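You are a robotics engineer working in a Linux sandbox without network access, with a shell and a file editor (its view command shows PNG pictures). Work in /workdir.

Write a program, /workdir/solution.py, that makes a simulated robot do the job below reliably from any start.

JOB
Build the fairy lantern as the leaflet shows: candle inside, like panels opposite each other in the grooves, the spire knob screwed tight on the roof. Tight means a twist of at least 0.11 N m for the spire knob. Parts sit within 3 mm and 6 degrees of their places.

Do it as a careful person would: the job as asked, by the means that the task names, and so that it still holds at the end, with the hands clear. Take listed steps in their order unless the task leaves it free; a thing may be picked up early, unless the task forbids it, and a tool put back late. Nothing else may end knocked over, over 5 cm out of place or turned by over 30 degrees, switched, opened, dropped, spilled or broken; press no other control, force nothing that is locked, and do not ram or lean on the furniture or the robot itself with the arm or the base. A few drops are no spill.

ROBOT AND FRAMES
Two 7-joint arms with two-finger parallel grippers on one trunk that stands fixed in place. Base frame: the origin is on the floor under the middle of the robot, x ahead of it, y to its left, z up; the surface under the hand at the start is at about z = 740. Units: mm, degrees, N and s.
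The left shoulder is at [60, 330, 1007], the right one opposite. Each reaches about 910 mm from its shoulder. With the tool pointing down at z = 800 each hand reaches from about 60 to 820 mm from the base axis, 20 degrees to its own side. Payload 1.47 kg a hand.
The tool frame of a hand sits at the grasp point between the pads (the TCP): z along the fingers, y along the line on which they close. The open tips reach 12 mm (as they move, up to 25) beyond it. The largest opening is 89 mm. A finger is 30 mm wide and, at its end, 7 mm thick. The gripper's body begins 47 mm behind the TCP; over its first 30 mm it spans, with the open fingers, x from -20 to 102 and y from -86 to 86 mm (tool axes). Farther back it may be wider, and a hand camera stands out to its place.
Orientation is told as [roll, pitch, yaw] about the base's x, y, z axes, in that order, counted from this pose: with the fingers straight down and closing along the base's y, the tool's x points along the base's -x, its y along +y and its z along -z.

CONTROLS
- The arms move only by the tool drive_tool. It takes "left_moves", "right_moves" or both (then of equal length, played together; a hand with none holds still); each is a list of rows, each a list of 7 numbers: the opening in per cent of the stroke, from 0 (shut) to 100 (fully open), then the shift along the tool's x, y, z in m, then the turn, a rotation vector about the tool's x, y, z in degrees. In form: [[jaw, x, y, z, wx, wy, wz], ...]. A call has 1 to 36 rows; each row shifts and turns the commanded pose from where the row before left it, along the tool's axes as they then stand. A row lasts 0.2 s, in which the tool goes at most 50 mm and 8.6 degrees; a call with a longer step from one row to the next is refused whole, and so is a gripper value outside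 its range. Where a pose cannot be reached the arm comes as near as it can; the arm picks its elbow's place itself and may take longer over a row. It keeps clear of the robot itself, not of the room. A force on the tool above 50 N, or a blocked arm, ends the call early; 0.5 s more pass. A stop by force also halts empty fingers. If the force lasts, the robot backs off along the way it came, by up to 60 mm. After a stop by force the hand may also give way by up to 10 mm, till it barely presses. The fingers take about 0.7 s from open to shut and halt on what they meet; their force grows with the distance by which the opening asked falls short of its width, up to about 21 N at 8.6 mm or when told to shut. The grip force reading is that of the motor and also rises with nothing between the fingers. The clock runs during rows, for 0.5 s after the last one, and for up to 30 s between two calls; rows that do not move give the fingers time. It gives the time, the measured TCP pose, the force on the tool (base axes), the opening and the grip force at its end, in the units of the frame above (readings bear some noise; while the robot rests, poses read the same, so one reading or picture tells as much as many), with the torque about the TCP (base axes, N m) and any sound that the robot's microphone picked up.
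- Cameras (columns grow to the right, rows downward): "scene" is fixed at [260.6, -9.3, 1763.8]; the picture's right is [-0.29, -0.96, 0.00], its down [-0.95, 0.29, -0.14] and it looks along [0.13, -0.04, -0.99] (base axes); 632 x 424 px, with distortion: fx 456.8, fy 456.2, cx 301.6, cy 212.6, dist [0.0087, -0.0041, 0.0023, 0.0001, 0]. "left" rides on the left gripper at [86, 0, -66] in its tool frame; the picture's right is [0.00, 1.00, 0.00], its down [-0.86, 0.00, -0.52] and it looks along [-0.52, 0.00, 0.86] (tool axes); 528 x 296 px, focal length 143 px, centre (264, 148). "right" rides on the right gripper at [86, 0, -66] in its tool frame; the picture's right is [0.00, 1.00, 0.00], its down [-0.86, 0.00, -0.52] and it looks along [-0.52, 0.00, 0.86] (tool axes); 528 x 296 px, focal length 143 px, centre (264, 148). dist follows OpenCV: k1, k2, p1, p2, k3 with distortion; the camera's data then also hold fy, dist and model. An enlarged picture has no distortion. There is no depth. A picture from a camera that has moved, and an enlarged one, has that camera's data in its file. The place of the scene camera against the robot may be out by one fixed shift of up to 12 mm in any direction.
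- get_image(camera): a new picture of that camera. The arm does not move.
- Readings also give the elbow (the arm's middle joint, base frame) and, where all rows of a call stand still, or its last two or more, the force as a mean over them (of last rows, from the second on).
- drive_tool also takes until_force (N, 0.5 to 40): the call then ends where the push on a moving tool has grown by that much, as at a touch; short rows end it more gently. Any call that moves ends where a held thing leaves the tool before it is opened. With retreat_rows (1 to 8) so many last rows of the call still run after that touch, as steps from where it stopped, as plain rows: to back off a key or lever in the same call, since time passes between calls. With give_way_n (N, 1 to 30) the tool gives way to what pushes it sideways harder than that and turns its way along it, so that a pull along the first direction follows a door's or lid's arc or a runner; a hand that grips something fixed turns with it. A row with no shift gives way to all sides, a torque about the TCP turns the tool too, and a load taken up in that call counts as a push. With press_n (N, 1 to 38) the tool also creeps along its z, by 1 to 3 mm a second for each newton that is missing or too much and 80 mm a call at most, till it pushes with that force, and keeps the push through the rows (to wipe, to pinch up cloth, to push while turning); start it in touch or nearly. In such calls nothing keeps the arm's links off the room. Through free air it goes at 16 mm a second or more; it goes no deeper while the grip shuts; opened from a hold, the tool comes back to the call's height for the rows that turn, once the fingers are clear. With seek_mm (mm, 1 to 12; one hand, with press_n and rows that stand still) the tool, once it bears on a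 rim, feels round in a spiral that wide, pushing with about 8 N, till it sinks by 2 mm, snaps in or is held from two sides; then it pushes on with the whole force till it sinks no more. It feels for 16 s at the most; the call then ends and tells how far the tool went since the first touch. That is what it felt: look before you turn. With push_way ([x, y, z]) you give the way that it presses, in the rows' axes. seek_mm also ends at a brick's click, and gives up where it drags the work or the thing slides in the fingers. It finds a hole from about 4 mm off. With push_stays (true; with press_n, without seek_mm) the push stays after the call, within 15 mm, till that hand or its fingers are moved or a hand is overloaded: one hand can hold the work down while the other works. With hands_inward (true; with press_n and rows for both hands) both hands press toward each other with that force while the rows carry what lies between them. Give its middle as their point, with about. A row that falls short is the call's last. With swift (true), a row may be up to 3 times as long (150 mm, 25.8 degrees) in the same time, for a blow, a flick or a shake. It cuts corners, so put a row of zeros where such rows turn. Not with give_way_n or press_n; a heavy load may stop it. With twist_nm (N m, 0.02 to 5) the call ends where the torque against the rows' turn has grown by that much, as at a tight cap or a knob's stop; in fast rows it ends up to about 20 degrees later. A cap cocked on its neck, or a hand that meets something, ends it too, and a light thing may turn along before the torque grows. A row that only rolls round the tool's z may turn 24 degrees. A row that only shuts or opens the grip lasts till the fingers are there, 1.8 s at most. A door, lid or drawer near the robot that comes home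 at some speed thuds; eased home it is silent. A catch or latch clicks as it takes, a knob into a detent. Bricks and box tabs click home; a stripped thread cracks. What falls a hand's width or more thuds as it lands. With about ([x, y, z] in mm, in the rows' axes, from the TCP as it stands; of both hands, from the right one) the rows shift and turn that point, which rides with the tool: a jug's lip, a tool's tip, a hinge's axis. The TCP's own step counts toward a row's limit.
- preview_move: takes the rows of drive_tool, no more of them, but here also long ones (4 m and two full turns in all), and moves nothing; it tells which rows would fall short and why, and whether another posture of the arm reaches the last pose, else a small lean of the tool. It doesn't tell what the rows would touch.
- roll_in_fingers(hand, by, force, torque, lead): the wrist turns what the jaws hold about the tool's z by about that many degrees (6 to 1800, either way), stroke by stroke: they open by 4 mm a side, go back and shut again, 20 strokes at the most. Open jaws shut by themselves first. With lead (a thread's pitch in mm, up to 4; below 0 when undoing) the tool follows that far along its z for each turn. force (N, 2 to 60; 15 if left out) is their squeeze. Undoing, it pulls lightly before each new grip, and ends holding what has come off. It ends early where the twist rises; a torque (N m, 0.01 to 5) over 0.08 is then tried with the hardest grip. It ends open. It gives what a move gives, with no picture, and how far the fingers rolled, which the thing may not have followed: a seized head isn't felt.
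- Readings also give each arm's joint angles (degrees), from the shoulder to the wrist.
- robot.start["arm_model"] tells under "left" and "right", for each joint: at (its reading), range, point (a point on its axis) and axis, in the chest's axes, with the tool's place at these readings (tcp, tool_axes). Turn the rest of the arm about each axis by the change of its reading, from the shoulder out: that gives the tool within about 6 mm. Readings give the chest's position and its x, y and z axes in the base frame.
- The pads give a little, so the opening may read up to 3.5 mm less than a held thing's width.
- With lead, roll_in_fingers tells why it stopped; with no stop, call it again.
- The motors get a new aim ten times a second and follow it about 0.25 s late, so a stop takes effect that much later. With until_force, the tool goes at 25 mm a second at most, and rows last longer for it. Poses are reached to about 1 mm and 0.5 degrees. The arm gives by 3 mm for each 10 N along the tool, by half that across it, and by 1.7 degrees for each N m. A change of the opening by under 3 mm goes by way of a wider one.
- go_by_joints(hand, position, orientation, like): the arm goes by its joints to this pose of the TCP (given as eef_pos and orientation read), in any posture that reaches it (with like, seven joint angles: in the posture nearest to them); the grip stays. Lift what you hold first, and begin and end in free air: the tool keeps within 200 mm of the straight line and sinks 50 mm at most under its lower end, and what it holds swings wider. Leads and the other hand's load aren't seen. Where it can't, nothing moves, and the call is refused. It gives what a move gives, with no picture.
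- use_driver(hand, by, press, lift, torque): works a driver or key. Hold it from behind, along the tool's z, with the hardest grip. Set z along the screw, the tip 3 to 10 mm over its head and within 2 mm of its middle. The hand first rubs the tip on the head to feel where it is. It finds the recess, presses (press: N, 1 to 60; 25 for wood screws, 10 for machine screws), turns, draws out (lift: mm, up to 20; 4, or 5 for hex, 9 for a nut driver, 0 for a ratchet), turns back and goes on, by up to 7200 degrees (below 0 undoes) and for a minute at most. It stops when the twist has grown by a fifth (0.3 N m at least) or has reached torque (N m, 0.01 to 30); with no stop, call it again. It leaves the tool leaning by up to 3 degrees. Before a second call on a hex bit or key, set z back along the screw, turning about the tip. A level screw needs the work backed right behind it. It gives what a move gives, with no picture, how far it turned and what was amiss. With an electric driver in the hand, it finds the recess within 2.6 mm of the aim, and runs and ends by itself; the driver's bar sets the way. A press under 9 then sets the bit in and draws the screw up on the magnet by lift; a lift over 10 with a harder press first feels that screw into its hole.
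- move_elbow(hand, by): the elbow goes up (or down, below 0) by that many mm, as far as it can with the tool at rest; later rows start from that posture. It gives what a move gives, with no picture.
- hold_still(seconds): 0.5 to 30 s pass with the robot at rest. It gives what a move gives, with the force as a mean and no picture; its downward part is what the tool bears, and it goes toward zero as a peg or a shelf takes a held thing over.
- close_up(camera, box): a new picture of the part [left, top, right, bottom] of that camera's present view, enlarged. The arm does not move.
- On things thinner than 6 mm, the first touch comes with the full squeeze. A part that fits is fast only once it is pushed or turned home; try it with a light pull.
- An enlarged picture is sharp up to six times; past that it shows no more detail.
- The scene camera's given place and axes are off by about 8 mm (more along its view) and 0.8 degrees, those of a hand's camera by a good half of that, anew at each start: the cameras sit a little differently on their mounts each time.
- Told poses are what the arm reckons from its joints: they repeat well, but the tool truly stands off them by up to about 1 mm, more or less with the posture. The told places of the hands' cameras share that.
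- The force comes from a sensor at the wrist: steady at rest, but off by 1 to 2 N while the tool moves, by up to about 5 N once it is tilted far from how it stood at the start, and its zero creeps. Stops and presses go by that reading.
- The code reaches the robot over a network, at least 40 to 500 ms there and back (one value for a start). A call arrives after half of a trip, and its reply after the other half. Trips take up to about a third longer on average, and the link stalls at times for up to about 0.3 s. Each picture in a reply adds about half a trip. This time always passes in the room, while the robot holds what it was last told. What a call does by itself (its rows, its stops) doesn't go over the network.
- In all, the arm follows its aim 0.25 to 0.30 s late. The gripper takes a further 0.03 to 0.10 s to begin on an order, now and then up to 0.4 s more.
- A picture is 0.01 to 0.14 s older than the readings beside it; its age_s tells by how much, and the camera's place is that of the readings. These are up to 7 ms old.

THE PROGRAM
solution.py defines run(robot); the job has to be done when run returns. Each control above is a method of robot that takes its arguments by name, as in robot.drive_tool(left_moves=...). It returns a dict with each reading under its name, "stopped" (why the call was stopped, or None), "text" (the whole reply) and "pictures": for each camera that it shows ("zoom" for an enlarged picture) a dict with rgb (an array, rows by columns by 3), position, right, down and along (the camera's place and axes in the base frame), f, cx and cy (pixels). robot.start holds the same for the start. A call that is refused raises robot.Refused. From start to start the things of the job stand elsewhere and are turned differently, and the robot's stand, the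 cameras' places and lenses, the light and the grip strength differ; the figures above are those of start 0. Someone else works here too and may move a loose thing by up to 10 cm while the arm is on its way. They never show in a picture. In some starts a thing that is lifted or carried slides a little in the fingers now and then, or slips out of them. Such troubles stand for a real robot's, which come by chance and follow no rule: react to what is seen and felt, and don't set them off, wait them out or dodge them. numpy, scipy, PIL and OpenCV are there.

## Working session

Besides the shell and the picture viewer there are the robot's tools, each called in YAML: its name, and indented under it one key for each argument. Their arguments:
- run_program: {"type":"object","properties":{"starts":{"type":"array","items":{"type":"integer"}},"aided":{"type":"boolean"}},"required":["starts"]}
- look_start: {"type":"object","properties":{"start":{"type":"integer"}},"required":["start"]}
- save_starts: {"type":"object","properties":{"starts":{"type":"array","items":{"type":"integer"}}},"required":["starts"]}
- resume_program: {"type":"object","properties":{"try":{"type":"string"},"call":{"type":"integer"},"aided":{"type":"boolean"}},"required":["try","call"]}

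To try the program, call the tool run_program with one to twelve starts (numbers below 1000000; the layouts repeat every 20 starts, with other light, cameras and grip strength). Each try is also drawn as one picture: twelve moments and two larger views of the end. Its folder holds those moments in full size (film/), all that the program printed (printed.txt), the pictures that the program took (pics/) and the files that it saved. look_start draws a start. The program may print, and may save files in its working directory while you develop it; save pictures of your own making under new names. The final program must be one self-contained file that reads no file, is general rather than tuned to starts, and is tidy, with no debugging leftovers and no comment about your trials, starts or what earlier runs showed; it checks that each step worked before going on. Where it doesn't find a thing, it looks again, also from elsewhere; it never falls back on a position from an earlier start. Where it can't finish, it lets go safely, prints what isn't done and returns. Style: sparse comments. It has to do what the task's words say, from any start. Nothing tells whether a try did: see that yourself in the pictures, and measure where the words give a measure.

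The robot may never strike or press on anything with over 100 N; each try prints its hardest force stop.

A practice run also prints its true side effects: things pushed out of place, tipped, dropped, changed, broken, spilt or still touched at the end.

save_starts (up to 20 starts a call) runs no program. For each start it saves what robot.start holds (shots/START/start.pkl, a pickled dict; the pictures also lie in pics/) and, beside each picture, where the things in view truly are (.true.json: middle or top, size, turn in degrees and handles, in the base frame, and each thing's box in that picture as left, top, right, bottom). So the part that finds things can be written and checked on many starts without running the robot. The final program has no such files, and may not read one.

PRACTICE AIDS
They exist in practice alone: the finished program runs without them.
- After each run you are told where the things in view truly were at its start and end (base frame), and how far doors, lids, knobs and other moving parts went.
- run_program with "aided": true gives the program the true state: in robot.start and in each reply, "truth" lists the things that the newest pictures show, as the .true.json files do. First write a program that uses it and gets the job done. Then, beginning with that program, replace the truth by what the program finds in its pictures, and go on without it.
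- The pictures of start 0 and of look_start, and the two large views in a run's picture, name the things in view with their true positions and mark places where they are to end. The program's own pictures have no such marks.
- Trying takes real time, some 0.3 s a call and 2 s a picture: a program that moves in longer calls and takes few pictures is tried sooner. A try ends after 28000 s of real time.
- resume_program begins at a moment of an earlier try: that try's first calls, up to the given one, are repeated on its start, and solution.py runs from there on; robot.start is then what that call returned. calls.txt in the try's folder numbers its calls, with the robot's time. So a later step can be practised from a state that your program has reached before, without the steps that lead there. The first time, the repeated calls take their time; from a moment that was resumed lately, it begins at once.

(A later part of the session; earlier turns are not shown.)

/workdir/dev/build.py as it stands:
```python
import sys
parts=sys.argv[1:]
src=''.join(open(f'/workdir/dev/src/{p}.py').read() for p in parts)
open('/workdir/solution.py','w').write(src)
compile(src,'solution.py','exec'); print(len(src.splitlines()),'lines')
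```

```bash
cd /workdir; wc -l dev/src/*.py; cat dev/mk.sh; cat dev/src/a_head.py dev/src/b_shapes.py
```

```text
  112 dev/src/a_head.py
  139 dev/src/b_shapes.py
  218 dev/src/c_vision.py
  152 dev/src/d_arm.py
  325 dev/src/e_bench.py
  346 dev/src/f_job.py
   61 dev/src/z_data.py
  104 dev/src/z_debug.py
   27 dev/src/z_exp.py
 1484 total
cd /workdir; python3 dev/build.py a_head b_shapes c_vision d_arm e_bench f_job $@
"""Builds the fairy lantern: candle, posts, moon panels, star panels, roof, spire knob.

Poses are 4x4 matrices in the base frame (mm). A part's own frame has its origin at the
middle of its foot and z up its height.
"""
import collections
import functools
import itertools

import cv2
import numpy as np
from scipy.spatial import ConvexHull
from scipy.spatial.transform import Rotation

TABLE_Z = 740.0
X, Y, Z = np.eye(3)
DOWN = np.diag([-1.0, 1.0, -1.0])


class Trouble(Exception):
    """A step cannot go on as planned."""


class Lost(Trouble):
    """A part has to be looked for again."""

    def __init__(self, part, why):
        super().__init__(f"a {part.kind.name} {why}")
        self.part = part


# ---------------------------------------------------------------- geometry

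def norm(v):
    return np.linalg.norm(v, axis=-1)


def dot(a, b):
    return np.sum(a * b, axis=-1)


def unit(v):
    v = np.asarray(v, float)
    return v / np.maximum(norm(v), 1e-9)[..., None]


def wrap(angle, period=360.0):
    return (angle + period / 2) % period - period / 2


def rot(degrees):
    return cv2.Rodrigues(np.radians(np.asarray(degrees, float)))[0]


def rotvec(R):
    return Rotation.from_matrix(R[:3, :3]).as_rotvec(degrees=True)


def rot_between(a, b):
    return rot(unit(np.cross(a, b)) * angle_between(a, b))


def angle_between(a, b):
    return np.degrees(np.arctan2(norm(np.cross(a, b)), np.dot(a, b)))


def heading(v):
    return np.degrees(np.arctan2(v[1], v[0]))


def pose(p=(0, 0, 0), R=np.eye(3)):
    T = np.eye(4)
    T[:3, :3], T[:3, 3] = R, p
    return T


def inv(T):
    return np.linalg.inv(T)


def carry(T, points):
    return np.asarray(points, float) @ T[:3, :3].T + T[:3, 3]


def shifted(T, by):
    return pose(T[:3, 3] + by, T[:3, :3])


def at_height(T, z):
    return shifted(T, Z * (z - T[2, 3]))


def twisted(T, twist, about):
    """T shifted by twist[:3] and turned by twist[3:] (degrees) about a point."""
    R = rot(twist[3:])
    return pose(about + twist[:3] - R @ about, R) @ T


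def lean(T):
    return angle_between(T[:3, 2], Z)


def tool_axes(yaw, pitch=0.0):
    """Fingers down; a positive pitch tips the hand so that its camera rises."""
    return rot(Z * yaw) @ rot(Y * pitch) @ DOWN


def yaw_and_tip(R):
    tip = rot_between(-Z, R[:3, 2])
    return heading(-tip.T @ R[:3, 0]), rotvec(tip)


# ---------------------------------------------------------------- shapes

def prism(profile, middle=(0, 0)):
    """Corners of a convex solid with rectangular sections (half x, half y, z)."""
    return np.array([(middle[0] + i * a, middle[1] + j * b, z)
                     for a, b, z in profile for i in (-1, 1) for j in (-1, 1)], float)


def square(profile, middle=(0, 0)):
    return prism([(a, a, z) for a, z in profile], middle)


def lathe(profile, sides=32):
    turn = np.arange(sides) * 2 * np.pi / sides
    return np.array([(r * np.cos(t), r * np.sin(t), z) for r, z in profile for t in turn])


class Shape:
    """A union of convex solids, with sample points along its edges.

    Marks are the corners of dark holes in upward faces, given anticlockwise.
    """

    def __init__(self, solids, spacing=2.5, marks=()):
        self.corners = np.vstack(solids)
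        self.middle = (self.corners.min(0) + self.corners.max(0)) / 2
        self.radius = norm(self.corners - self.middle).max()
        planes, edges = [], []
        for corners in solids:
            hull = ConvexHull(corners)
            planes.append(np.unique(hull.equations.round(5) + 0.0, axis=0))
            normals = hull.equations[:, :3]
            for i, others in enumerate(hull.neighbors):
                for k, j in enumerate(others):
                    if i < j and normals[i] @ normals[j] < 0.9995:
                        a, b = corners[np.delete(hull.simplices[i], k)]
                        edges.append((a, b, normals[i], normals[j], np.zeros(3)))
        for ring in marks:
            for a, b in zip(ring, np.roll(ring, -1, 0)):
                edges.append((a, b, Z, Z, unit(np.cross(Z, b - a))))
        self.planes = np.vstack(planes)
        self.first_plane = np.cumsum([0] + [len(p) for p in planes[:-1]])
        rows = []
        for a, b, n1, n2, hole in edges:
            count = max(1, round(norm(b - a) / spacing))
            along = (np.arange(count)[:, None] + 0.5) / count
            shared = np.r_[unit(b - a), n1, n2, hole, norm(b - a) / count]
            rows.append(np.c_[a + (b - a) * along, np.tile(shared, (count, 1))])
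        rows = np.vstack(rows)
        self.point, self.tangent, self.face1, self.face2, self.hole = np.split(rows[:, :15], 5, 1)
        self.length = rows[:, 15]
        self.is_mark = self.hole.any(1)
        self.is_crease = self.is_mark | (dot(self.face1, self.face2) < 0.85)
        self.outward = np.where(self.is_mark[:, None], self.hole, self.face1 + self.face2)

    def edges_from(self, eye):
        """For each sample: the sight line, the way across the edge, and how many of its faces show."""
        sight = unit(self.point - eye)
        across = unit(np.cross(self.tangent, sight))
        across *= np.sign(dot(across, self.outward))[..., None]
        return sight, across, (dot(sight, self.face1) < 0) * 1 + (dot(sight, self.face2) < 0)

    def blocks(self, eye, points):
        """Whether the shape lies on the lines from the eye to the points (own frame)."""
        blocked = norm(np.cross(unit(points - eye), self.middle - eye)) < self.radius
        if blocked.any():
            start = self.planes[:, :3] @ eye + self.planes[:, 3]
            slope = (points[blocked] - eye) @ self.planes[:, :3].T + 1e-12
            t = -start / slope
            enter = np.maximum.reduceat(np.where(slope < 0, t, 0.0), self.first_plane, 1)
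            leave = np.minimum.reduceat(np.where(slope > 0, t, 1.0), self.first_plane, 1)
            blocked[blocked] = (np.maximum(enter, 0) < np.minimum(leave, 1)).any(1)
        return blocked

    def distance(self, points):
        """A lower bound of the points' distance from the shape, below 0 inside."""
        side = points @ self.planes[:, :3].T + self.planes[:, 3]
        return np.maximum.reduceat(side, self.first_plane, 1).min(1)


class Kind(Shape):
    """A kind of part.

    Symmetry is the turn about z that leaves it the same, 0 if it is round. The rough solid and the
    main colours are what a search looks for.
    """

    def __init__(self, name, symmetry, solids, rough, main_colours, other_colours=(), **options):
        super().__init__(solids, **options)
        self.name, self.symmetry, self.height = name, symmetry, self.corners[:, 2].max()
        self.main_colours, self.colours = main_colours, main_colours + other_colours
        self.rough = Shape([rough], spacing=self.radius / 3)


QUADRANTS = np.array([(1, 1), (-1, 1), (-1, -1), (1, -1)])
POST_PITCH, TENON, RECESS_DEPTH, ROOF_TOP = 85.0, 10.0, 6.0, 60.0

BASE = Kind("base", 90, [square([(65, 0), (65, 2), (63, 6)]), square([(59, 6), (59, 20)])],
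            square([(59, 6), (59, 20)]), ("green",), ("brown", "tile"),
            marks=[np.c_[q * POST_PITCH / 2 + QUADRANTS * 5.45, [20] * 4] for q in QUADRANTS])
POST = Kind("post", 90,
            [square([(3.4, 0), (5, 1.6), (5, 118.4), (3.4, 120)])]
            + [square([(2.4, 10), (3.4, 11), (3.4, 109), (2.4, 110)], q * 5.65) for q in QUADRANTS],
            square([(9, 10), (9, 115)]), ("green",), spacing=2.0)
MOON, STAR = (Kind(name, 180, [prism([(1.6, 34.3, 0), (1.6, 37.3, 3), (1.6, 37.3, 99)])],
                   prism([(1.5, 37, 12), (1.5, 37, 99)]), (colour,), spacing=1.5)
              for name, colour in (("moon panel", "purple"), ("star panel", "amber")))
CANDLE = Kind("candle", 0,
              [lathe([(16.7, 0), (18.5, 1.8), (18.5, 35), (16.7, 37)]),
               lathe([(2.2, 37), (4, 41.7), (2.8, 47.8), (0.5, 53)], 16)],
              lathe([(18.5, 0), (18.5, 37)], 8), ("cream", "glare"), ("amber",), spacing=1.5)
KNOB = Kind("spire knob", 0,
            [lathe([(11.9, 0), (13.6, 1.7), (13.6, 13.6), (4.4, 18.4)]),
             lathe([(3.1, 18.4), (6.4, 24.6), (0.7, 38)], 16)],
            lathe([(13.5, 0), (13.5, 14), (3, 30)], 8), ("amber",), ("glare",), spacing=1.2)
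ROOF = Kind("roof", 90,
            [square([(61, 0), (61, 14)]), square([(58, 14), (15, 40)]), square([(15, 40), (15, 59.4), (14.4, 60)]),
             lathe([(3, 60), (3, 67), (2.2, 68)], 12)],
            square([(58, 14), (15, 40)]), ("tile",), ("green", "amber"))


def tip_reach(opening):
    """How far the finger tips stand beyond the TCP; they swing on 55 mm links."""
    return np.sqrt(55.0 ** 2 - (opening / 2 - 8.9) ** 2) - 30.0


@functools.lru_cache(None)
def fingers(opening):
    """Both fingers in the tool frame, for a whole number of mm."""
    tip, half = tip_reach(opening), opening / 2
    sections = ((15, 8, tip, 8, tip - 46), (10, 15, tip - 10, 15, tip - 46), (16, 22, tip - 36, 45, -75))
    return Shape([np.array([(i * a, side * (half + j * thick), z) for thick, z in ((t0, z0), (t1, z1))
                            for i in (-1, 1) for j in (0, 1)])
                  for a, t0, z0, t1, z1 in sections for side in (-1, 1)], spacing=8)


HAND = Shape([prism([(22, 50, -47), (40, 55, -90), (50, 55, -150), (50, 55, -260)]),
              prism([(25, 24, -47), (25, 24, -110)], (85, 0))], spacing=15)
COLUMN = Shape([lathe([(64, 0), (64, 340)], 16)], spacing=30)
```

```bash
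cd /workdir; cat dev/src/c_vision.py dev/src/d_arm.py
```

```text
# ---------------------------------------------------------------- vision

# Middle and spread of log(red / green) and log(blue / green), with the board as neutral.
COLOURS = {
    "green": (-0.02, -0.48, 0.045, 0.12),
    "purple": (0.39, 0.45, 0.10, 0.18),
    "amber": (0.32, -0.82, 0.06, 0.16),
    "tile": (0.35, -0.24, 0.04, 0.06),
    "cream": (0.10, -0.18, 0.025, 0.045),
    "brown": (0.20, -0.13, 0.035, 0.04),
    "wood": (0.21, -0.31, 0.03, 0.055),
    "grey": (0.01, -0.01, 0.03, 0.05),
}


def sample(image, pixels):
    flat = pixels.reshape(-1, 2).astype(np.float32)
    grid = np.resize(flat, (len(flat) // 1024 + 1, 1024, 2))
    values = cv2.remap(image, grid, None, cv2.INTER_LINEAR, borderMode=cv2.BORDER_REPLICATE)
    return values.reshape(-1, *image.shape[2:])[:len(flat)].reshape(*pixels.shape[:-1], *image.shape[2:])


class View:
    """A hand camera's picture, placed by the tool's pose and the arm's present calibration."""

    def __init__(self, arm, picture):
        self.arm, self.tool, self.fingers = arm, arm.tool, fingers(round(arm.opening))
        self.f, self.centre = picture["f"], np.array([picture["cx"], picture["cy"]]) - 0.5
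        self.rgb = cv2.GaussianBlur(picture["rgb"].astype(np.float32), (0, 0), 0.7)
        self.size = np.array(self.rgb.shape[1::-1])
        self.maps = {}

    @property
    def pose(self):
        return self.tool @ self.arm.mount

    def project(self, points):
        seen = carry(inv(self.pose), points)
        return seen[..., :2] / np.maximum(seen[..., 2:], 1) * self.f + self.centre

    def shows(self, points, others=()):
        """Whether the points are in the picture and hidden neither by the fingers nor by the others."""
        pixels = self.project(points)
        clear = ((pixels > 3) & (pixels < self.size - 4)).all(-1)
        for shape, T in [(self.fingers, self.tool), *others]:
            clear[clear] = ~shape.blocks(carry(inv(T), self.pose[:3, 3]), carry(inv(T), points[clear]))
        return clear

    def chroma(self):
        logs = np.log(self.rgb * self.arm.balance.astype(np.float32) + 5)
        return logs[..., 0] - logs[..., 1], logs[..., 2] - logs[..., 1]

    def map(self, colours):
        """For each pixel, how likely it has one of the colours."""
        key = colours, tuple(self.arm.balance)
        if key not in self.maps:
            u, v = self.chroma()
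            likes = {name: (1 + (((u - a) / da) ** 2 + ((v - b) / db) ** 2) / 6) ** -4
                     for name, (a, b, da, db) in COLOURS.items()}
            likes["cream"] *= np.clip((self.rgb[..., 0] - 45) / 40, 0, 1) ** 2
            likes["glare"] = 5 * np.clip((self.rgb[..., 0] - 238) / 12, 0, 1) * np.clip((u - v - 0.03) / 0.04, 0, 1)
            self.maps[key] = sum(likes[name] for name in colours) / (sum(likes.values()) + 0.003)
        return self.maps[key]


class Edges:
    """A part's expected edges in a view, with the picture's edges found across each of them."""

    def __init__(self, kind, T, view, spread, others, sunk):
        eye = carry(inv(T), view.pose[:3, 3])
        sight, across, faces = kind.edges_from(eye)
        keep = (faces == 1) | ((faces == 2) & kind.is_crease & (kind.is_mark | (spread < 1.5)))
        keep &= kind.point[:, 2] >= sunk
        near = kind.point + 0.1 * across - 0.6 * sight
        keep[keep] = ~kind.blocks(eye, near[keep])
        keep[keep] = view.shows(carry(T, near[keep]), others)
        point, across, sight = kind.point[keep], across[keep], sight[keep]
        self.view, self.point, self.across = view, carry(T, point), across @ T[:3, :3].T
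        self.outer = ~kind.blocks(eye, point + across + 300 * sight) | kind.is_mark[keep]
        pixel = view.project(self.point)
        way = view.project(self.point + 0.1 * self.across) * 10 - pixel * 10
        scale = norm(way)[:, None]
        self.length = kind.length[keep] * norm(np.cross(kind.tangent[keep], sight))
        self.weight = self.length * np.where(self.outer, 1, 0.3) / (8 + 20 / scale[:, 0] ** 2)
        self.spread = np.maximum(spread, 0.7 / scale)
        step = np.maximum(self.spread / 3.5, 0.6 / scale)
        offsets = np.arange(-12, 13) * step

        def along(image, at):
            return sample(image, pixel[:, None] + at[..., None] * way[:, None])

        profile = along(view.rgb, offsets)
        slope = norm(profile[:, 2:] - profile[:, :-2])
        before, here, after = slope[:, :-2], slope[:, 1:-1], slope[:, 2:]
        peak = (here > before) & (here >= after)
        self.offset = offsets[:, 2:-2] + step * peak * (after - before) / np.maximum(
            2 * (2 * here - before - after), 1e-6)
        contrast = here / (norm(profile[:, 2:-2]) + 40) * np.maximum(1, 1 / (step * scale))
        gap = np.maximum(1.2 * step, 2 / scale)
        inside = along(view.map(kind.colours), self.offset - gap)
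        outside = along(view.map(kind.colours), self.offset + gap) * ~kind.is_mark[keep, None]
        self.merit = (peak * contrast ** 2 / (contrast ** 2 + 0.08 ** 2) * (0.03 + inside)
                      * (1 - 0.8 * outside * self.outer[:, None]))

    def match(self, moved):
        """How sure each sample is of an edge, and that edge's offset, once the samples have moved so far."""
        share = self.merit * np.exp(-0.5 * ((self.offset - moved[:, None]) / self.spread) ** 2)
        total = share.sum(1)
        return total / (total + 0.1), (share * self.offset).sum(1) / (total + 1e-9)

    def slopes(self, frame):
        """How the samples move across their edges with a shift and a turn along the frame's axes."""
        arm, across = carry(inv(frame), self.point), self.across @ frame[:3, :3]
        return np.c_[across, np.radians(np.cross(arm, across))]


class Fit:
    """Fits a part's pose to the edges in some views.

    The pose may leave the guess by about `freedom` (mm and degrees, along the frame's axes); the search
    begins `begin` away from it. The lowest `sunk` mm of the part are taken as hidden. `riders` are the kinds
    and places of parts that move with it. With `calibrate`, the camera's mount is fitted too. `score` is the
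    share of the outline that was found, `seen` its length.
    """

    def __init__(self, kind, guess, views, freedom, frame=None, others=(), sunk=0.0, riders=(),
                 begin=np.zeros(6), spread=5.0, calibrate=False):
        frame = guess @ pose(kind.middle) if frame is None else frame
        stiffness = np.r_[freedom, [5, 5, 5, 0.35, 0.35, 0.35] if calibrate else [1e-4] * 6] ** -2.0
        state, mount = np.r_[begin, np.zeros(6)], views[0].arm.mount

        def placed():
            return frame @ pose(state[:3], rot(state[3:6])) @ inv(frame) @ guess

        for spread in np.geomspace(spread, 0.35, 2 + round(2 * np.log(spread / 0.35))):
            group = [(kind, placed())] + [(rider, placed() @ place) for rider, place in riders]
            found = [Edges(*member, view, spread, [*others, *group[:k], *group[k + 1:]], sunk)
                     for view in views for k, member in enumerate(group)]
            slopes = [np.c_[e.slopes(frame @ pose(state[:3])), -e.slopes(e.view.pose)] for e in found]
            change = np.zeros(12)
            for _ in range(5):
                matrix, vector = np.diag(stiffness), -stiffness * state
                for edges, J in zip(found, slopes):
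                    sure, offset = edges.match(J @ change)
                    weighted = J.T * (sure * edges.weight / max(1, spread) ** 2)
                    matrix, vector = matrix + weighted @ J, vector + weighted @ offset
                change = np.linalg.solve(matrix, vector)
            turn = rotvec(rot(change[3:6]) @ rot(state[3:6]))
            state += change
            state[3:6] = turn
            if calibrate:
                views[0].arm.mount = mount @ pose(state[6:9], rot(state[9:]))
        self.guess, self.pose, self.moved = guess, placed(), state[:6]
        matched, outline = [], []
        for edges, J in zip(found, slopes):
            edges.spread = np.maximum(edges.spread, 0.6)
            matched.append(edges.match(J @ change)[0] @ (edges.length * edges.outer))
            outline.append(edges.length @ edges.outer)
        matched, outline = np.reshape([matched, outline], (2, len(views), -1)).sum(2)
        self.scores, self.seen = matched / (outline + 3), sum(outline)
        self.score = sum(matched) / (self.seen + 15)


KICKS = np.array([(1, 0, 0, 0, 1, 1), (0, 1, 0, -1, 0, -1), (0, 0, 1, 1, -1, 0)])


def best_fit(kind, guesses, views, freedom, **options):
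    """The best fit from several guesses, shaken to get off edges that only look right."""
    best = max((Fit(kind, guess, views, freedom, **options) for guess in guesses), key=lambda fit: fit.score)
    options["spread"] = 1.4
    for kick in np.r_[KICKS, -KICKS] * np.minimum(freedom, 2.0):
        trial = Fit(kind, best.guess, views, freedom, begin=best.moved + kick, **options)
        if trial.score > best.score + 0.01:
            best = trial
    return best


def search(kind, views, rests, region):
    """Likely poses of a part, best first, by the contrast of its colours across its rough outline.

    Each rest is a pose that the part may have, wherever it is in the region (x0, x1, y0, y1).
    """
    step = np.clip(kind.rough.radius / 8, 3.5, 8)
    grid = np.mgrid[region[0]:region[1]:step, region[2]:region[3]:step].reshape(2, -1).T
    maps = [view.map(kind.main_colours) for view in views]
    nearby = [cv2.dilate(cv2.blur(m, (3, 3)), np.ones((int(2 * step),) * 2)) for m in maps]
    ranked = []
    for rest in rests:
        middles = np.c_[grid, np.full(len(grid), carry(rest, kind.rough.middle)[2])]
        shown = np.array([view.shows(middles) for view in views])
        hits = np.array([sample(m, view.project(middles)) for m, view in zip(nearby, views)])
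        likely = (hits * shown).sum(0) > 0.45 * shown.sum(0)
        origins, shown = middles[likely] - rest[:3, :3] @ kind.rough.middle, shown[:, likely]
        total = np.zeros(len(origins))
        for view, colour, here in zip(views, maps, shown):
            if here.any():
                eyes = (view.pose[:3, 3] - origins[here]) @ rest[:3, :3]
                sight, across, faces = kind.rough.edges_from(eyes[:, None])
                length = (faces == 1) * kind.rough.length * np.sqrt(1.001 - dot(sight, kind.rough.tangent) ** 2)
                which, edge = np.nonzero(length)
                point = origins[here][which] + kind.rough.point[edge] @ rest[:3, :3].T
                gap = 0.8 * step * across[which, edge] @ rest[:3, :3].T
                contrast = sample(colour, view.project(point - gap)) - sample(colour, view.project(point + gap))
                total[here] += np.bincount(which, contrast * length[which, edge]) / length.sum(1)
        total /= shown.sum(0) + 0.5
        ranked += [(total[i], pose(origins[i], rest[:3, :3])) for i in np.argsort(-total)[:150] if total[i] > 0.08]
    return apart(sorted(ranked, key=lambda entry: -entry[0]), kind, 22)


def apart(ranked, kind, distance):
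    """The (score, pose) pairs that are not within that distance of an earlier one."""
    kept = []
    for score, T in ranked:
        if all(norm(carry(T, kind.middle) - carry(other, kind.middle)) > distance for _, other in kept):
            kept.append((score, T))
    return kept
# ---------------------------------------------------------------- arms

STROKE, STRAIGHT_ELBOW = 88.8, 23.0
ROOM = np.array([1, 1.5, 1, 1.5, 1, 1.5, 1])
MOUNT = pose((86, 0, -66), rot(-Y * 31.13) @ rot(Z * 90))


class Linkage:
    """One arm's kinematics, for choosing postures."""

    def __init__(self, model, chest):
        self.at = np.array(model["at"], float)
        self.points = np.array(model["point"], float) + chest
        self.axes = unit(model["axis"])
        self.limits = np.array(model["range"], float)
        self.limits[3, 0] = STRAIGHT_ELBOW
        self.tool = pose(np.array(model["tcp"]) + chest, np.array(model["tool_axes"]).T)
        self.sense = np.sign(self.axes[0, 2])

    def bearing(self, T):
        return heading(T[:3, 3] - self.points[0])

    def forward(self, joints):
        T, points, axes = np.eye(4), [], []
        for point, axis, angle in zip(self.points, self.axes, joints - self.at):
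            points.append(carry(T, point))
            axes.append(T[:3, :3] @ axis)
            R = rot(axis * angle)
            T = T @ pose(point - R @ point, R)
        return T @ self.tool, np.array(points), np.array(axes)

    def posture(self, T):
        """Elbow-up joint angles for a tool pose, and their least margin to the limits."""
        bearing, yaw = self.bearing(T), yaw_and_tip(T)[0]
        joints = np.array([self.sense * bearing, 5, 0, 120, 0, 55, wrap(self.sense * (bearing - yaw) + 180)])
        ease = np.array([1, 1, 0.3, 1, 0.7, 1, 1])
        for _ in range(60):
            now, points, axes = self.forward(joints)
            error = np.r_[T[:3, 3] - now[:3, 3], 300 * np.radians(rotvec(T[:3, :3] @ now[:3, :3].T))]
            if norm(error) < 0.5:
                joints[6] = wrap(joints[6])
                return joints, (np.minimum(joints - self.limits[:, 0], self.limits[:, 1] - joints) * ROOM).min()
            J = np.r_[np.cross(axes, now[:3, 3] - points).T, 300 * axes.T] * ease
            step = np.degrees(ease * (J.T @ np.linalg.solve(J @ J.T + 400 * np.eye(6), error)))
            joints = joints + step * min(1, 20 / np.abs(step).max())
        return joints, -180.0


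class Arm:
    def __init__(self, robot, side):
        self.robot, self.side = robot, side
        self.linkage = Linkage(robot.start["arm_model"][side], np.array(robot.start["chest position"]))
        self.mount = MOUNT.copy()
        self.balance = np.ones(3)
        self.read(robot.start)
        self.aim, self.jaw = self.tool, STROKE
        self.load, self.hold, self.width, self.parked = None, None, 0.0, False
        self.outward = np.sign(self.linkage.points[0, 1])

    def read(self, reply):
        if self.side + "_eef_pos" in reply:
            def get(name):
                return np.array(reply[f"{self.side}_{name}"], float)
            turn = Rotation.from_euler("xyz", get("orientation"), degrees=True).as_matrix()
            self.tool = pose(get("eef_pos"), turn @ DOWN)
            self.force, self.moment = get("wrist_force"), get("moment")
            self.opening, self.joints, self.elbow = float(get("opening")), get("joint angles"), get("elbow")
        return reply

    def row(self, step=np.eye(4)):
        return [float(v) for v in (min(100, 100 * self.jaw / STROKE), *step[:3, 3] / 1000, *rotvec(step))]

    def drive(self, rows, **options):
        """Plays the rows; returns why they were stopped, or None."""
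        for first in range(0, len(rows), 36):
            moves = {self.side + "_moves": rows[first:first + 36]}
            stopped = self.read(self.robot.drive_tool(**moves, **options))["stopped"]
            if stopped:
                self.aim = self.tool
                return stopped
        return None

    def line(self, start, goal, joints, step):
        """Poses along a straight line, turning the way round that the last joint allows."""
        (yaw0, tip0), (yaw1, tip1) = yaw_and_tip(start), yaw_and_tip(goal)
        shift, turn = goal[:3, 3] - start[:3, 3], wrap(yaw1 - yaw0)
        if abs(turn) > 15 or norm(shift[:2]) > 40:
            end = self.linkage.posture(goal)[0]
            swing = wrap(self.linkage.bearing(goal) - self.linkage.bearing(start))
            allowed = swing - self.linkage.sense * (end[6] - joints[6])
            turn, joints = allowed + wrap(turn - allowed), end
        count = int(np.ceil(max(norm(shift) / step, (abs(turn) + norm(tip1 - tip0)) / 8, 1e-3)))
        return [pose(start[:3, 3] + s * shift, rot(tip0 + s * (tip1 - tip0)) @ tool_axes(yaw0 + s * turn))
                for s in np.arange(1, count + 1) / count], joints

    def move(self, *goals, step=40.0, rest=0, **options):
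        path, joints = [self.aim], self.joints
        for goal in goals:
            more, joints = self.line(path[-1], goal, joints, step)
            path += more
        self.aim = path[-1]
        rows = [self.row(inv(a) @ b) for a, b in zip(path, path[1:])]
        return self.drive(rows + [self.row()] * rest, **options)

    def off(self, goal):
        """How far the tool is from a pose, a degree counting as 1.5 mm."""
        return max(norm(self.tool[:3, 3] - goal[:3, 3]), 1.5 * norm(rotvec(inv(goal) @ self.tool)))

    def feel(self, goal, force=6.0):
        """Goes straight toward a pose until the tool touches something; returns whether it did."""
        start, way = self.aim, unit(goal[:3, 3] - self.aim[:3, 3])
        touched = self.move(shifted(start, goal[:3, 3] - start[:3, 3]), step=5, until_force=force)
        if touched:
            self.aim = shifted(start, way * (way @ (self.tool[:3, 3] - start[:3, 3])))
        return bool(touched)

    def seek(self):
        """Presses down and feels round for the hole."""
        self.drive([self.row()] * 2, press_n=6, seek_mm=3, push_way=(-self.aim[2, :3]).tolist())
        self.aim = self.tool

    def swing(self, goal):
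        """Goes by joints into the elbow-up posture."""
        angles = Rotation.from_matrix(goal[:3, :3] @ DOWN).as_euler("xyz", degrees=True)
        self.read(self.robot.go_by_joints(hand=self.side, position=goal[:3, 3].tolist(), orientation=angles.tolist(),
                                          like=self.linkage.posture(goal)[0].tolist()))
        self.aim = goal if self.off(goal) < 4 else self.tool

    def grip(self, opening):
        self.jaw = opening
        self.drive([self.row()] * 2)

    def aiming_at(self, point, distance, yaw, pitch=0.0):
        """The tool pose that puts the point in the middle of the picture."""
        R = tool_axes(yaw, pitch)
        return pose(point - R @ carry(self.mount, Z * distance), R)

    def look(self, points, margin=12.0):
        """A picture, enlarged to hold the points with that margin (mm) round them."""
        whole = self.robot.start["pictures"][self.side]
        size = np.array(whole["rgb"].shape[1::-1], float)
        seen = carry(inv(self.tool @ self.mount), points)
        depth = np.maximum(seen[:, 2:], 20)
        pixels = seen[:, :2] / depth * whole["f"] + (whole["cx"], whole["cy"])
        low = np.clip(pixels - margin * whole["f"] / depth, 0, size).min(0)
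        high = np.clip(pixels + margin * whole["f"] / depth, 0, size).max(0)
        half = size / 2 * np.clip(((high - low) / size).max(), 1 / 6, 0.98)
        middle = np.clip((low + high) / 2, half, size - half)
        box = np.r_[middle - half, middle + half].round().astype(int).tolist()
        return View(self, self.read(self.robot.close_up(camera=self.side, box=box))["pictures"]["zoom"])
```

```bash
cd /workdir; cat dev/src/e_bench.py
```

```text
# ---------------------------------------------------------------- the bench

HIGH = 1090.0
BENCH = (120, 780, -600, 560)
STATIONS = {"left": ((500, 380), (350, 230), (500, 80)), "right": ((430, -370), (500, -220), (360, -70))}
NUMBERS = {ROOF: 1, POST: 4, MOON: 2, STAR: 2, KNOB: 1, CANDLE: 1}
RACK_DEPTH = {POST: 11.0, MOON: 17.0, STAR: 17.0}
FOUND, GLIMPSED = 0.5, 0.3


class Part:
    """A part where it was last seen; `place` is where it belongs on the base, once it is built in."""

    def __init__(self, kind, T):
        self.kind, self.pose, self.place, self.origin = kind, T, None, T

    @property
    def middle(self):
        return carry(self.pose, self.kind.middle)

    @property
    def corners(self):
        return carry(self.pose, self.kind.corners)


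def gap(a, A, b, B):
    """About the distance between two placed shapes."""
    rough = norm(carry(A, a.middle) - carry(B, b.middle)) - a.radius - b.radius
    if rough > 60:
        return rough
    between = inv(A) @ B
    return min(a.distance(carry(between, b.point)).min(), b.distance(carry(inv(between), a.point)).min())


def turns(kind):
    return [pose(R=rot(Z * angle)) for angle in range(0, 360, kind.symmetry or 30)]


def turned_over(kind, T, tilt, count):
    """An upright pose tilted in `count` directions about the part's body."""
    body = carry(T, kind.rough.middle)
    return [twisted(T, np.r_[0, 0, 0, rot(Z * 360 * k / count) @ X * tilt], body) for k in range(count)]


class Bench:
    """Knows what stands where, and takes the arms about between it."""

    def __init__(self, robot):
        self.robot, self.arms = robot, [Arm(robot, "left"), Arm(robot, "right")]
        self.base, self.parts, self.board, self.board_z = None, [], None, TABLE_Z
        feet = [arm.linkage.points[0, :2] for arm in self.arms] + [(-40, 0)]
        self.fixtures = [(COLUMN, pose((*foot, TABLE_Z))) for foot in feet]

    def others(self, *but):
        for arm in self.arms:
            if arm.load:
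                arm.load.pose = arm.tool @ arm.hold
        for part in self.parts:
            if part.place is not None:
                part.pose = self.base.pose @ part.place
        return [(part.kind, part.pose) for part in self.parts if part not in but]

    def setting(self, kind, part, T):
        """What hides a loose part at a pose, and what moves with it, as options of a fit."""
        built = [other for other in self.parts if other.place is not None and kind is BASE]
        return dict(others=self.others(part, *built), riders=[(other.kind, other.place) for other in built],
                    sunk=RACK_DEPTH.get(kind, 0) * (lean(T) < 45))

    # ------------------------------------------------------------ moving

    def cost(self, arm, T, opening, but=None):
        """How awkward a tool pose is: near a joint's limit or an obstacle, behind the board, or the camera outward."""
        hand = (fingers(round(opening)), HAND)
        corners = carry(T, np.vstack([piece.corners for piece in hand]))
        gaps = [min(gap(piece, T, shape, S) for piece in hand)
                for shape, S in self.others(but, arm.load) + self.fixtures]
        gaps = np.array(gaps + [corners[:, 2].min() - TABLE_Z])
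        margin = arm.linkage.posture(T)[1] if gaps.min() > 0 else 0
        outward = norm((T @ arm.mount)[:2, 3] - self.base.pose[:2, 3]) - norm(T[:2, 3] - self.base.pose[:2, 3])
        across = max(0, -arm.outward * arm.linkage.bearing(T) - 55)
        back = carry(self.board[1], self.board[0].corners)[:, 0].max() if self.board else BENCH[1]
        behind = max(0, (corners[:, 0] - back - 0.3 * (corners[:, 2] - TABLE_Z)).max())
        return (20 * np.exp(-np.maximum(gaps, 0) / 8).sum() + (max(0, 45 - margin) / 6) ** 2 + 0.04 * outward
                + (across / 6) ** 2 + (behind / 8) ** 2 + 1000 * (margin < 10))

    def clear_height(self, arm, goal):
        start, top = arm.aim, TABLE_Z + 100
        way = start[:2, 3] + np.linspace(0, 1, 20)[:, None] * (goal[:2, 3] - start[:2, 3])
        for kind, T in self.others(arm.load):
            if norm(way - T[:2, 3]).min() < 260:
                top = max(top, carry(T, kind.corners)[:, 2].max())
        carried = [fingers(0).corners, HAND.corners] + ([carry(arm.hold, arm.load.kind.corners)] if arm.load else [])
        hang = max((-np.vstack(carried) @ T[2, :3]).max() for T in (start, goal))
        return top + hang + 22

    def travel(self, arm, goal):
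        """Up, across and down, with the other arm out of the way."""
        for other in self.arms:
            if other is not arm and not other.parked:
                self.park(other)
        arm.parked = False
        self.cross(arm, goal)

    def cross(self, arm, goal):
        """Goes straight, or by joints where that keeps the elbow from wandering."""
        clear = self.clear_height(arm, goal)

        def above(T, room=0):
            return at_height(T, max(T[2, 3], clear + room))

        joints, margin = arm.linkage.posture(above(goal, 50))
        far = not arm.load and margin > 10 and np.abs(joints - arm.joints).max() > 70
        for by_joints in (far, not far):
            try:
                if by_joints:
                    if arm.aim[2, 3] < clear + 49:
                        arm.move(above(arm.aim, 50))
                    arm.swing(above(goal, 50))
                    stopped = arm.move(goal, rest=2)
                else:
                    stopped = arm.move(above(arm.aim), above(goal), goal, rest=2, step=30 if arm.load else 45)
            except self.robot.Refused:
                continue
            self.check_grip(arm)
            if not stopped and arm.off(goal) < 8:
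                return
            arm.aim = arm.tool
        raise Trouble(f"the {arm.side} arm does not reach its goal")

    def check_grip(self, arm):
        if arm.load and arm.opening < max(1.2, arm.width - 6):
            self.others()
            part, arm.load = arm.load, None
            raise Lost(part, "slipped out of the fingers")

    def parking(self, arm):
        if arm.outward > 0:
            return pose((430, 620, HIGH), tool_axes(180))
        return pose((520, min(-340, self.base.pose[1, 3] - 430) if self.base else -340, HIGH), tool_axes(180))

    def park(self, arm):
        self.cross(arm, self.parking(arm))
        arm.parked = True

    def wake(self):
        for arm in self.arms:
            arm.move(at_height(arm.tool, HIGH))
            arm.swing(self.parking(arm))
            arm.parked = True

    # ------------------------------------------------------------ looking

    def survey(self):
        """Pictures of the whole bench from above."""
        views = []
        for arm in self.arms:
            arm.jaw = arm.jaw if arm.load else STROKE
            for x, y in STATIONS[arm.side]:
                self.travel(arm, arm.aiming_at(np.array([x, y, TABLE_Z]), 430, 90, 30))
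                views.append(arm.look(prism([(330, 200, TABLE_Z)], (450, y - 20)), 0))
        return views

    def viewpoints(self, arm, part, count, distance=270.0):
        """Tool poses that show a part from different sides."""
        options, others = [], self.others(part, arm.load)
        for yaw in range(0, 360, 30):
            T = arm.aiming_at(part.middle, distance, yaw + 15)
            eye, points = (T @ arm.mount)[:3, 3], carry(part.pose, part.kind.rough.point)
            hidden = np.zeros(len(points), bool)
            for shape, S in others:
                hidden |= shape.blocks(carry(inv(S), eye), carry(inv(S), points))
            turn = abs(wrap(yaw - yaw_and_tip(arm.aim)[0]))
            options.append((self.cost(arm, T, STROKE) + 20 * hidden.mean() + 0.01 * turn, yaw, T))
        chosen = []
        for cost, yaw, T in sorted(options, key=lambda option: option[0]):
            if cost < 1000 and all(abs(wrap(yaw - earlier)) >= 60 for earlier, _ in chosen):
                chosen.append((yaw, T))
        if not chosen:
            raise Trouble(f"the {part.kind.name} cannot be seen from near")
        return [T for _, T in chosen[:count]]

    def rests(self, kind):
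        """The poses in which a loose part may rest, apart from where."""
        if kind.symmetry == 0:
            upright = [pose(Z * z) for z in (TABLE_Z, self.board_z)]
            return upright + [T for rest in upright for T in turned_over(kind, rest, 90, 6)]
        z = self.board_z + (2 if kind in RACK_DEPTH else 0)
        return [pose(Z * z, rot(Z * yaw)) for yaw in range(-kind.symmetry // 2, kind.symmetry // 2, 30 if kind is POST else 10)]

    def recognise(self, kind, guess, views, but=None):
        """The best fit of a loose part near a guess; a round one may also be tilted or lying."""
        views = [view for view in views if view.shows(carry(guess, kind.rough.corners)).mean() > 0.4] or views
        options = self.setting(kind, but, guess)
        freedom = [10, 10, 10, 20, 20, 1e-3] if kind.symmetry == 0 else [10, 10, 5, 4, 4, 15]
        fit = best_fit(kind, [guess], views, freedom, **options)
        if kind.symmetry == 0 and fit.score < 0.72:
            upright = pose(carry(guess, kind.rough.middle) - kind.rough.middle)
            guesses = [fit.pose, upright, *turned_over(kind, upright, 35, 6), *turned_over(kind, upright, 90, 10)]
            fit = best_fit(kind, guesses, views, freedom, **options)
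        return fit

    def spot(self, kind, views, count, region=BENCH, but=None):
        """The poses of up to `count` parts of a kind that are not known yet, best first."""
        known = self.setting(kind, but, np.eye(4))["others"]
        candidates = [T for _, T in search(kind, views, self.rests(kind), region)
                      if all(shape.distance(carry(inv(S) @ T, [kind.rough.middle]))[0] > 6 for shape, S in known)]
        fits = [self.recognise(kind, T, views, but) for T in candidates[:count + 2]]
        ranked = sorted(((fit.score, fit.pose) for fit in fits if fit.score > FOUND), key=lambda entry: -entry[0])
        return [T for _, T in apart(ranked, kind, 15)[:count]]

    def take_stock(self, views):
        for kind, number in NUMBERS.items():
            missing = number - sum(part.kind is kind for part in self.parts)
            if missing:
                self.parts += [Part(kind, T) for T in self.spot(kind, views, missing)]

    def look_round(self, arm, part, also=np.empty((0, 3))):
        arm.jaw, views = STROKE, []
        for T in self.viewpoints(arm, part, 2):
            self.travel(arm, T)
            views.append(arm.look(np.vstack([part.corners, also]), 20))
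        return views

    def examine(self, arm, part):
        """Measures a loose part from near; returns the views."""
        views = self.look_round(arm, part)
        fit = self.recognise(part.kind, part.pose, views, part)
        if fit.scores.min() < FOUND:
            raise Lost(part, "is not where it was")
        part.pose = fit.pose
        return views

    def find_again(self, part):
        """Looks round where a part was, then over the whole bench."""
        arm = min(self.arms, key=lambda arm: abs(part.middle[1] - 0.8 * arm.linkage.points[0, 1]) + 400 * bool(arm.load))
        arm.jaw = arm.jaw if arm.load else STROKE
        (x, y), views = part.middle[:2], []
        part.pose = pose((x, y, self.board_z), rot(Z * heading(part.pose[:3, 0])))
        for T in self.viewpoints(arm, part, 2, distance=330):
            self.travel(arm, T)
            views.append(arm.look(prism([(130, 130, self.board_z + 20)], (x, y)), 10))
        found = self.spot(part.kind, views, 1, (x - 160, x + 160, y - 160, y + 160), part)
        found = found or self.spot(part.kind, self.survey(), 1, but=part)
        if not found:
            if part is not self.base:
                self.parts.remove(part)
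            raise Trouble(f"a {part.kind.name} is nowhere to be seen")
        part.pose = max((found[0] @ turn for turn in turns(part.kind)), key=lambda T: T[:3, 0] @ part.pose[:3, 0])

    # ------------------------------------------------------------ getting to know the bench

    def explore(self):
        self.wake()
        for _ in range(2):
            views = self.survey()
            for arm in self.arms:
                arm.balance = board_balance([view for view in views if view.arm is arm])
            self.board_z = TABLE_Z + 8
            found = self.spot(BASE, views, 1)
            if found:
                break
        else:
            raise Trouble("the base is nowhere to be seen")
        self.base = Part(BASE, found[0])
        self.parts.append(self.base)
        for arm in self.arms[::-1]:
            self.calibrate(arm)
        self.board_z = self.base.pose[2, 3]
        self.take_stock(views)
        self.board = find_board(views, self.base.pose)
        self.fixtures.append(self.board)
        for part in self.parts:
            if part.kind in RACK_DEPTH:
                stand = prism([(30, 25 + part.kind.corners[:, 1].max() / 2, z) for z in (-5, RACK_DEPTH[part.kind])])
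                self.fixtures.append((Shape([stand], spacing=10), part.pose))

    def calibrate(self, arm):
        """Finds how the camera sits on the hand, from views of the base at many turns of the wrist."""
        for _ in range(3):
            top, views = carry(self.base.pose, Z * BASE.height), []
            bearing = arm.linkage.bearing(pose(top))
            for turn, pitch, distance, aside in ((45, 0, 220, 0), (135, 0, 200, 110), (135, 0, 200, -110),
                                                 (130, 0, 85, 0), (130, 30, 140, 0), (230, 30, 140, 0),
                                                 (225, 0, 220, 0), (310, 0, 85, 0)):
                R = tool_axes(bearing + arm.outward * turn, pitch)
                self.travel(arm, pose(top + R @ (0, aside, -distance), R))
                views.append(arm.look(self.base.corners, 20))
            level = pose(self.base.pose[:3, 3], rot(Z * wrap(heading(self.base.pose[:3, 0]), 90)))
            arm.mount = MOUNT
            fit = Fit(BASE, level, views, [20, 20, 10, 0.1, 0.1, 10], spread=7, calibrate=True)
            if fit.scores.min() > FOUND:
                self.base.pose = fit.pose
                return
            arm.mount = MOUNT
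            self.find_again(self.base)
        raise Trouble(f"the {arm.side} camera does not show the base well")


def board_balance(views):
    """Channel gains that make the board grey: it is the bluest of the bright things."""
    pixels = np.vstack([view.rgb[::3, ::3].reshape(-1, 3) for view in views]) + 1
    pixels = pixels[(pixels.min(1) > np.percentile(pixels.min(1), 60)) & (pixels.max(1) < 250)]
    blueness = pixels[:, 2] / pixels[:, 0]
    pixels = pixels[blueness > 0.96 * np.percentile(blueness, 90)]
    return np.median(pixels[:, 1:2] / pixels, axis=0)


def find_board(views, base):
    """The board as a box: the bright grey patch round the base."""
    step, z = 2.0, base[2, 3]
    grid = np.mgrid[BENCH[0]:BENCH[1]:step, BENCH[2]:BENCH[3]:step, z:z + 1].transpose(1, 2, 3, 0)[:, :, 0]
    votes = np.zeros(grid.shape[:2])
    for view in views:
        pixels = view.project(grid)
        inside = ((pixels > 0) & (pixels < view.size - 1)).all(-1)
        bright = sample(view.rgb[..., 2], pixels) > 0.55 * np.median(view.rgb[..., 0])
        votes += inside * bright * (sample(view.map(("grey",)), pixels) - 0.5)
    _, labels = cv2.connectedComponents(cv2.morphologyEx((votes > 0.1).astype(np.uint8), cv2.MORPH_OPEN, np.ones((3, 3))))
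    near = labels[(norm(grid - base[:3, 3]) < 130) & (labels > 0)]
    patch = grid[labels == np.bincount(near, minlength=1).argmax()][:, :2]
    middle, size, angle = cv2.minAreaRect(patch.astype(np.float32))
    box = prism([(size[0] / 2 + 3, size[1] / 2 + 3, height) for height in (TABLE_Z - 5, z)])
    return Shape([box], spacing=4), pose((*middle, 0), rot(Z * angle))
```

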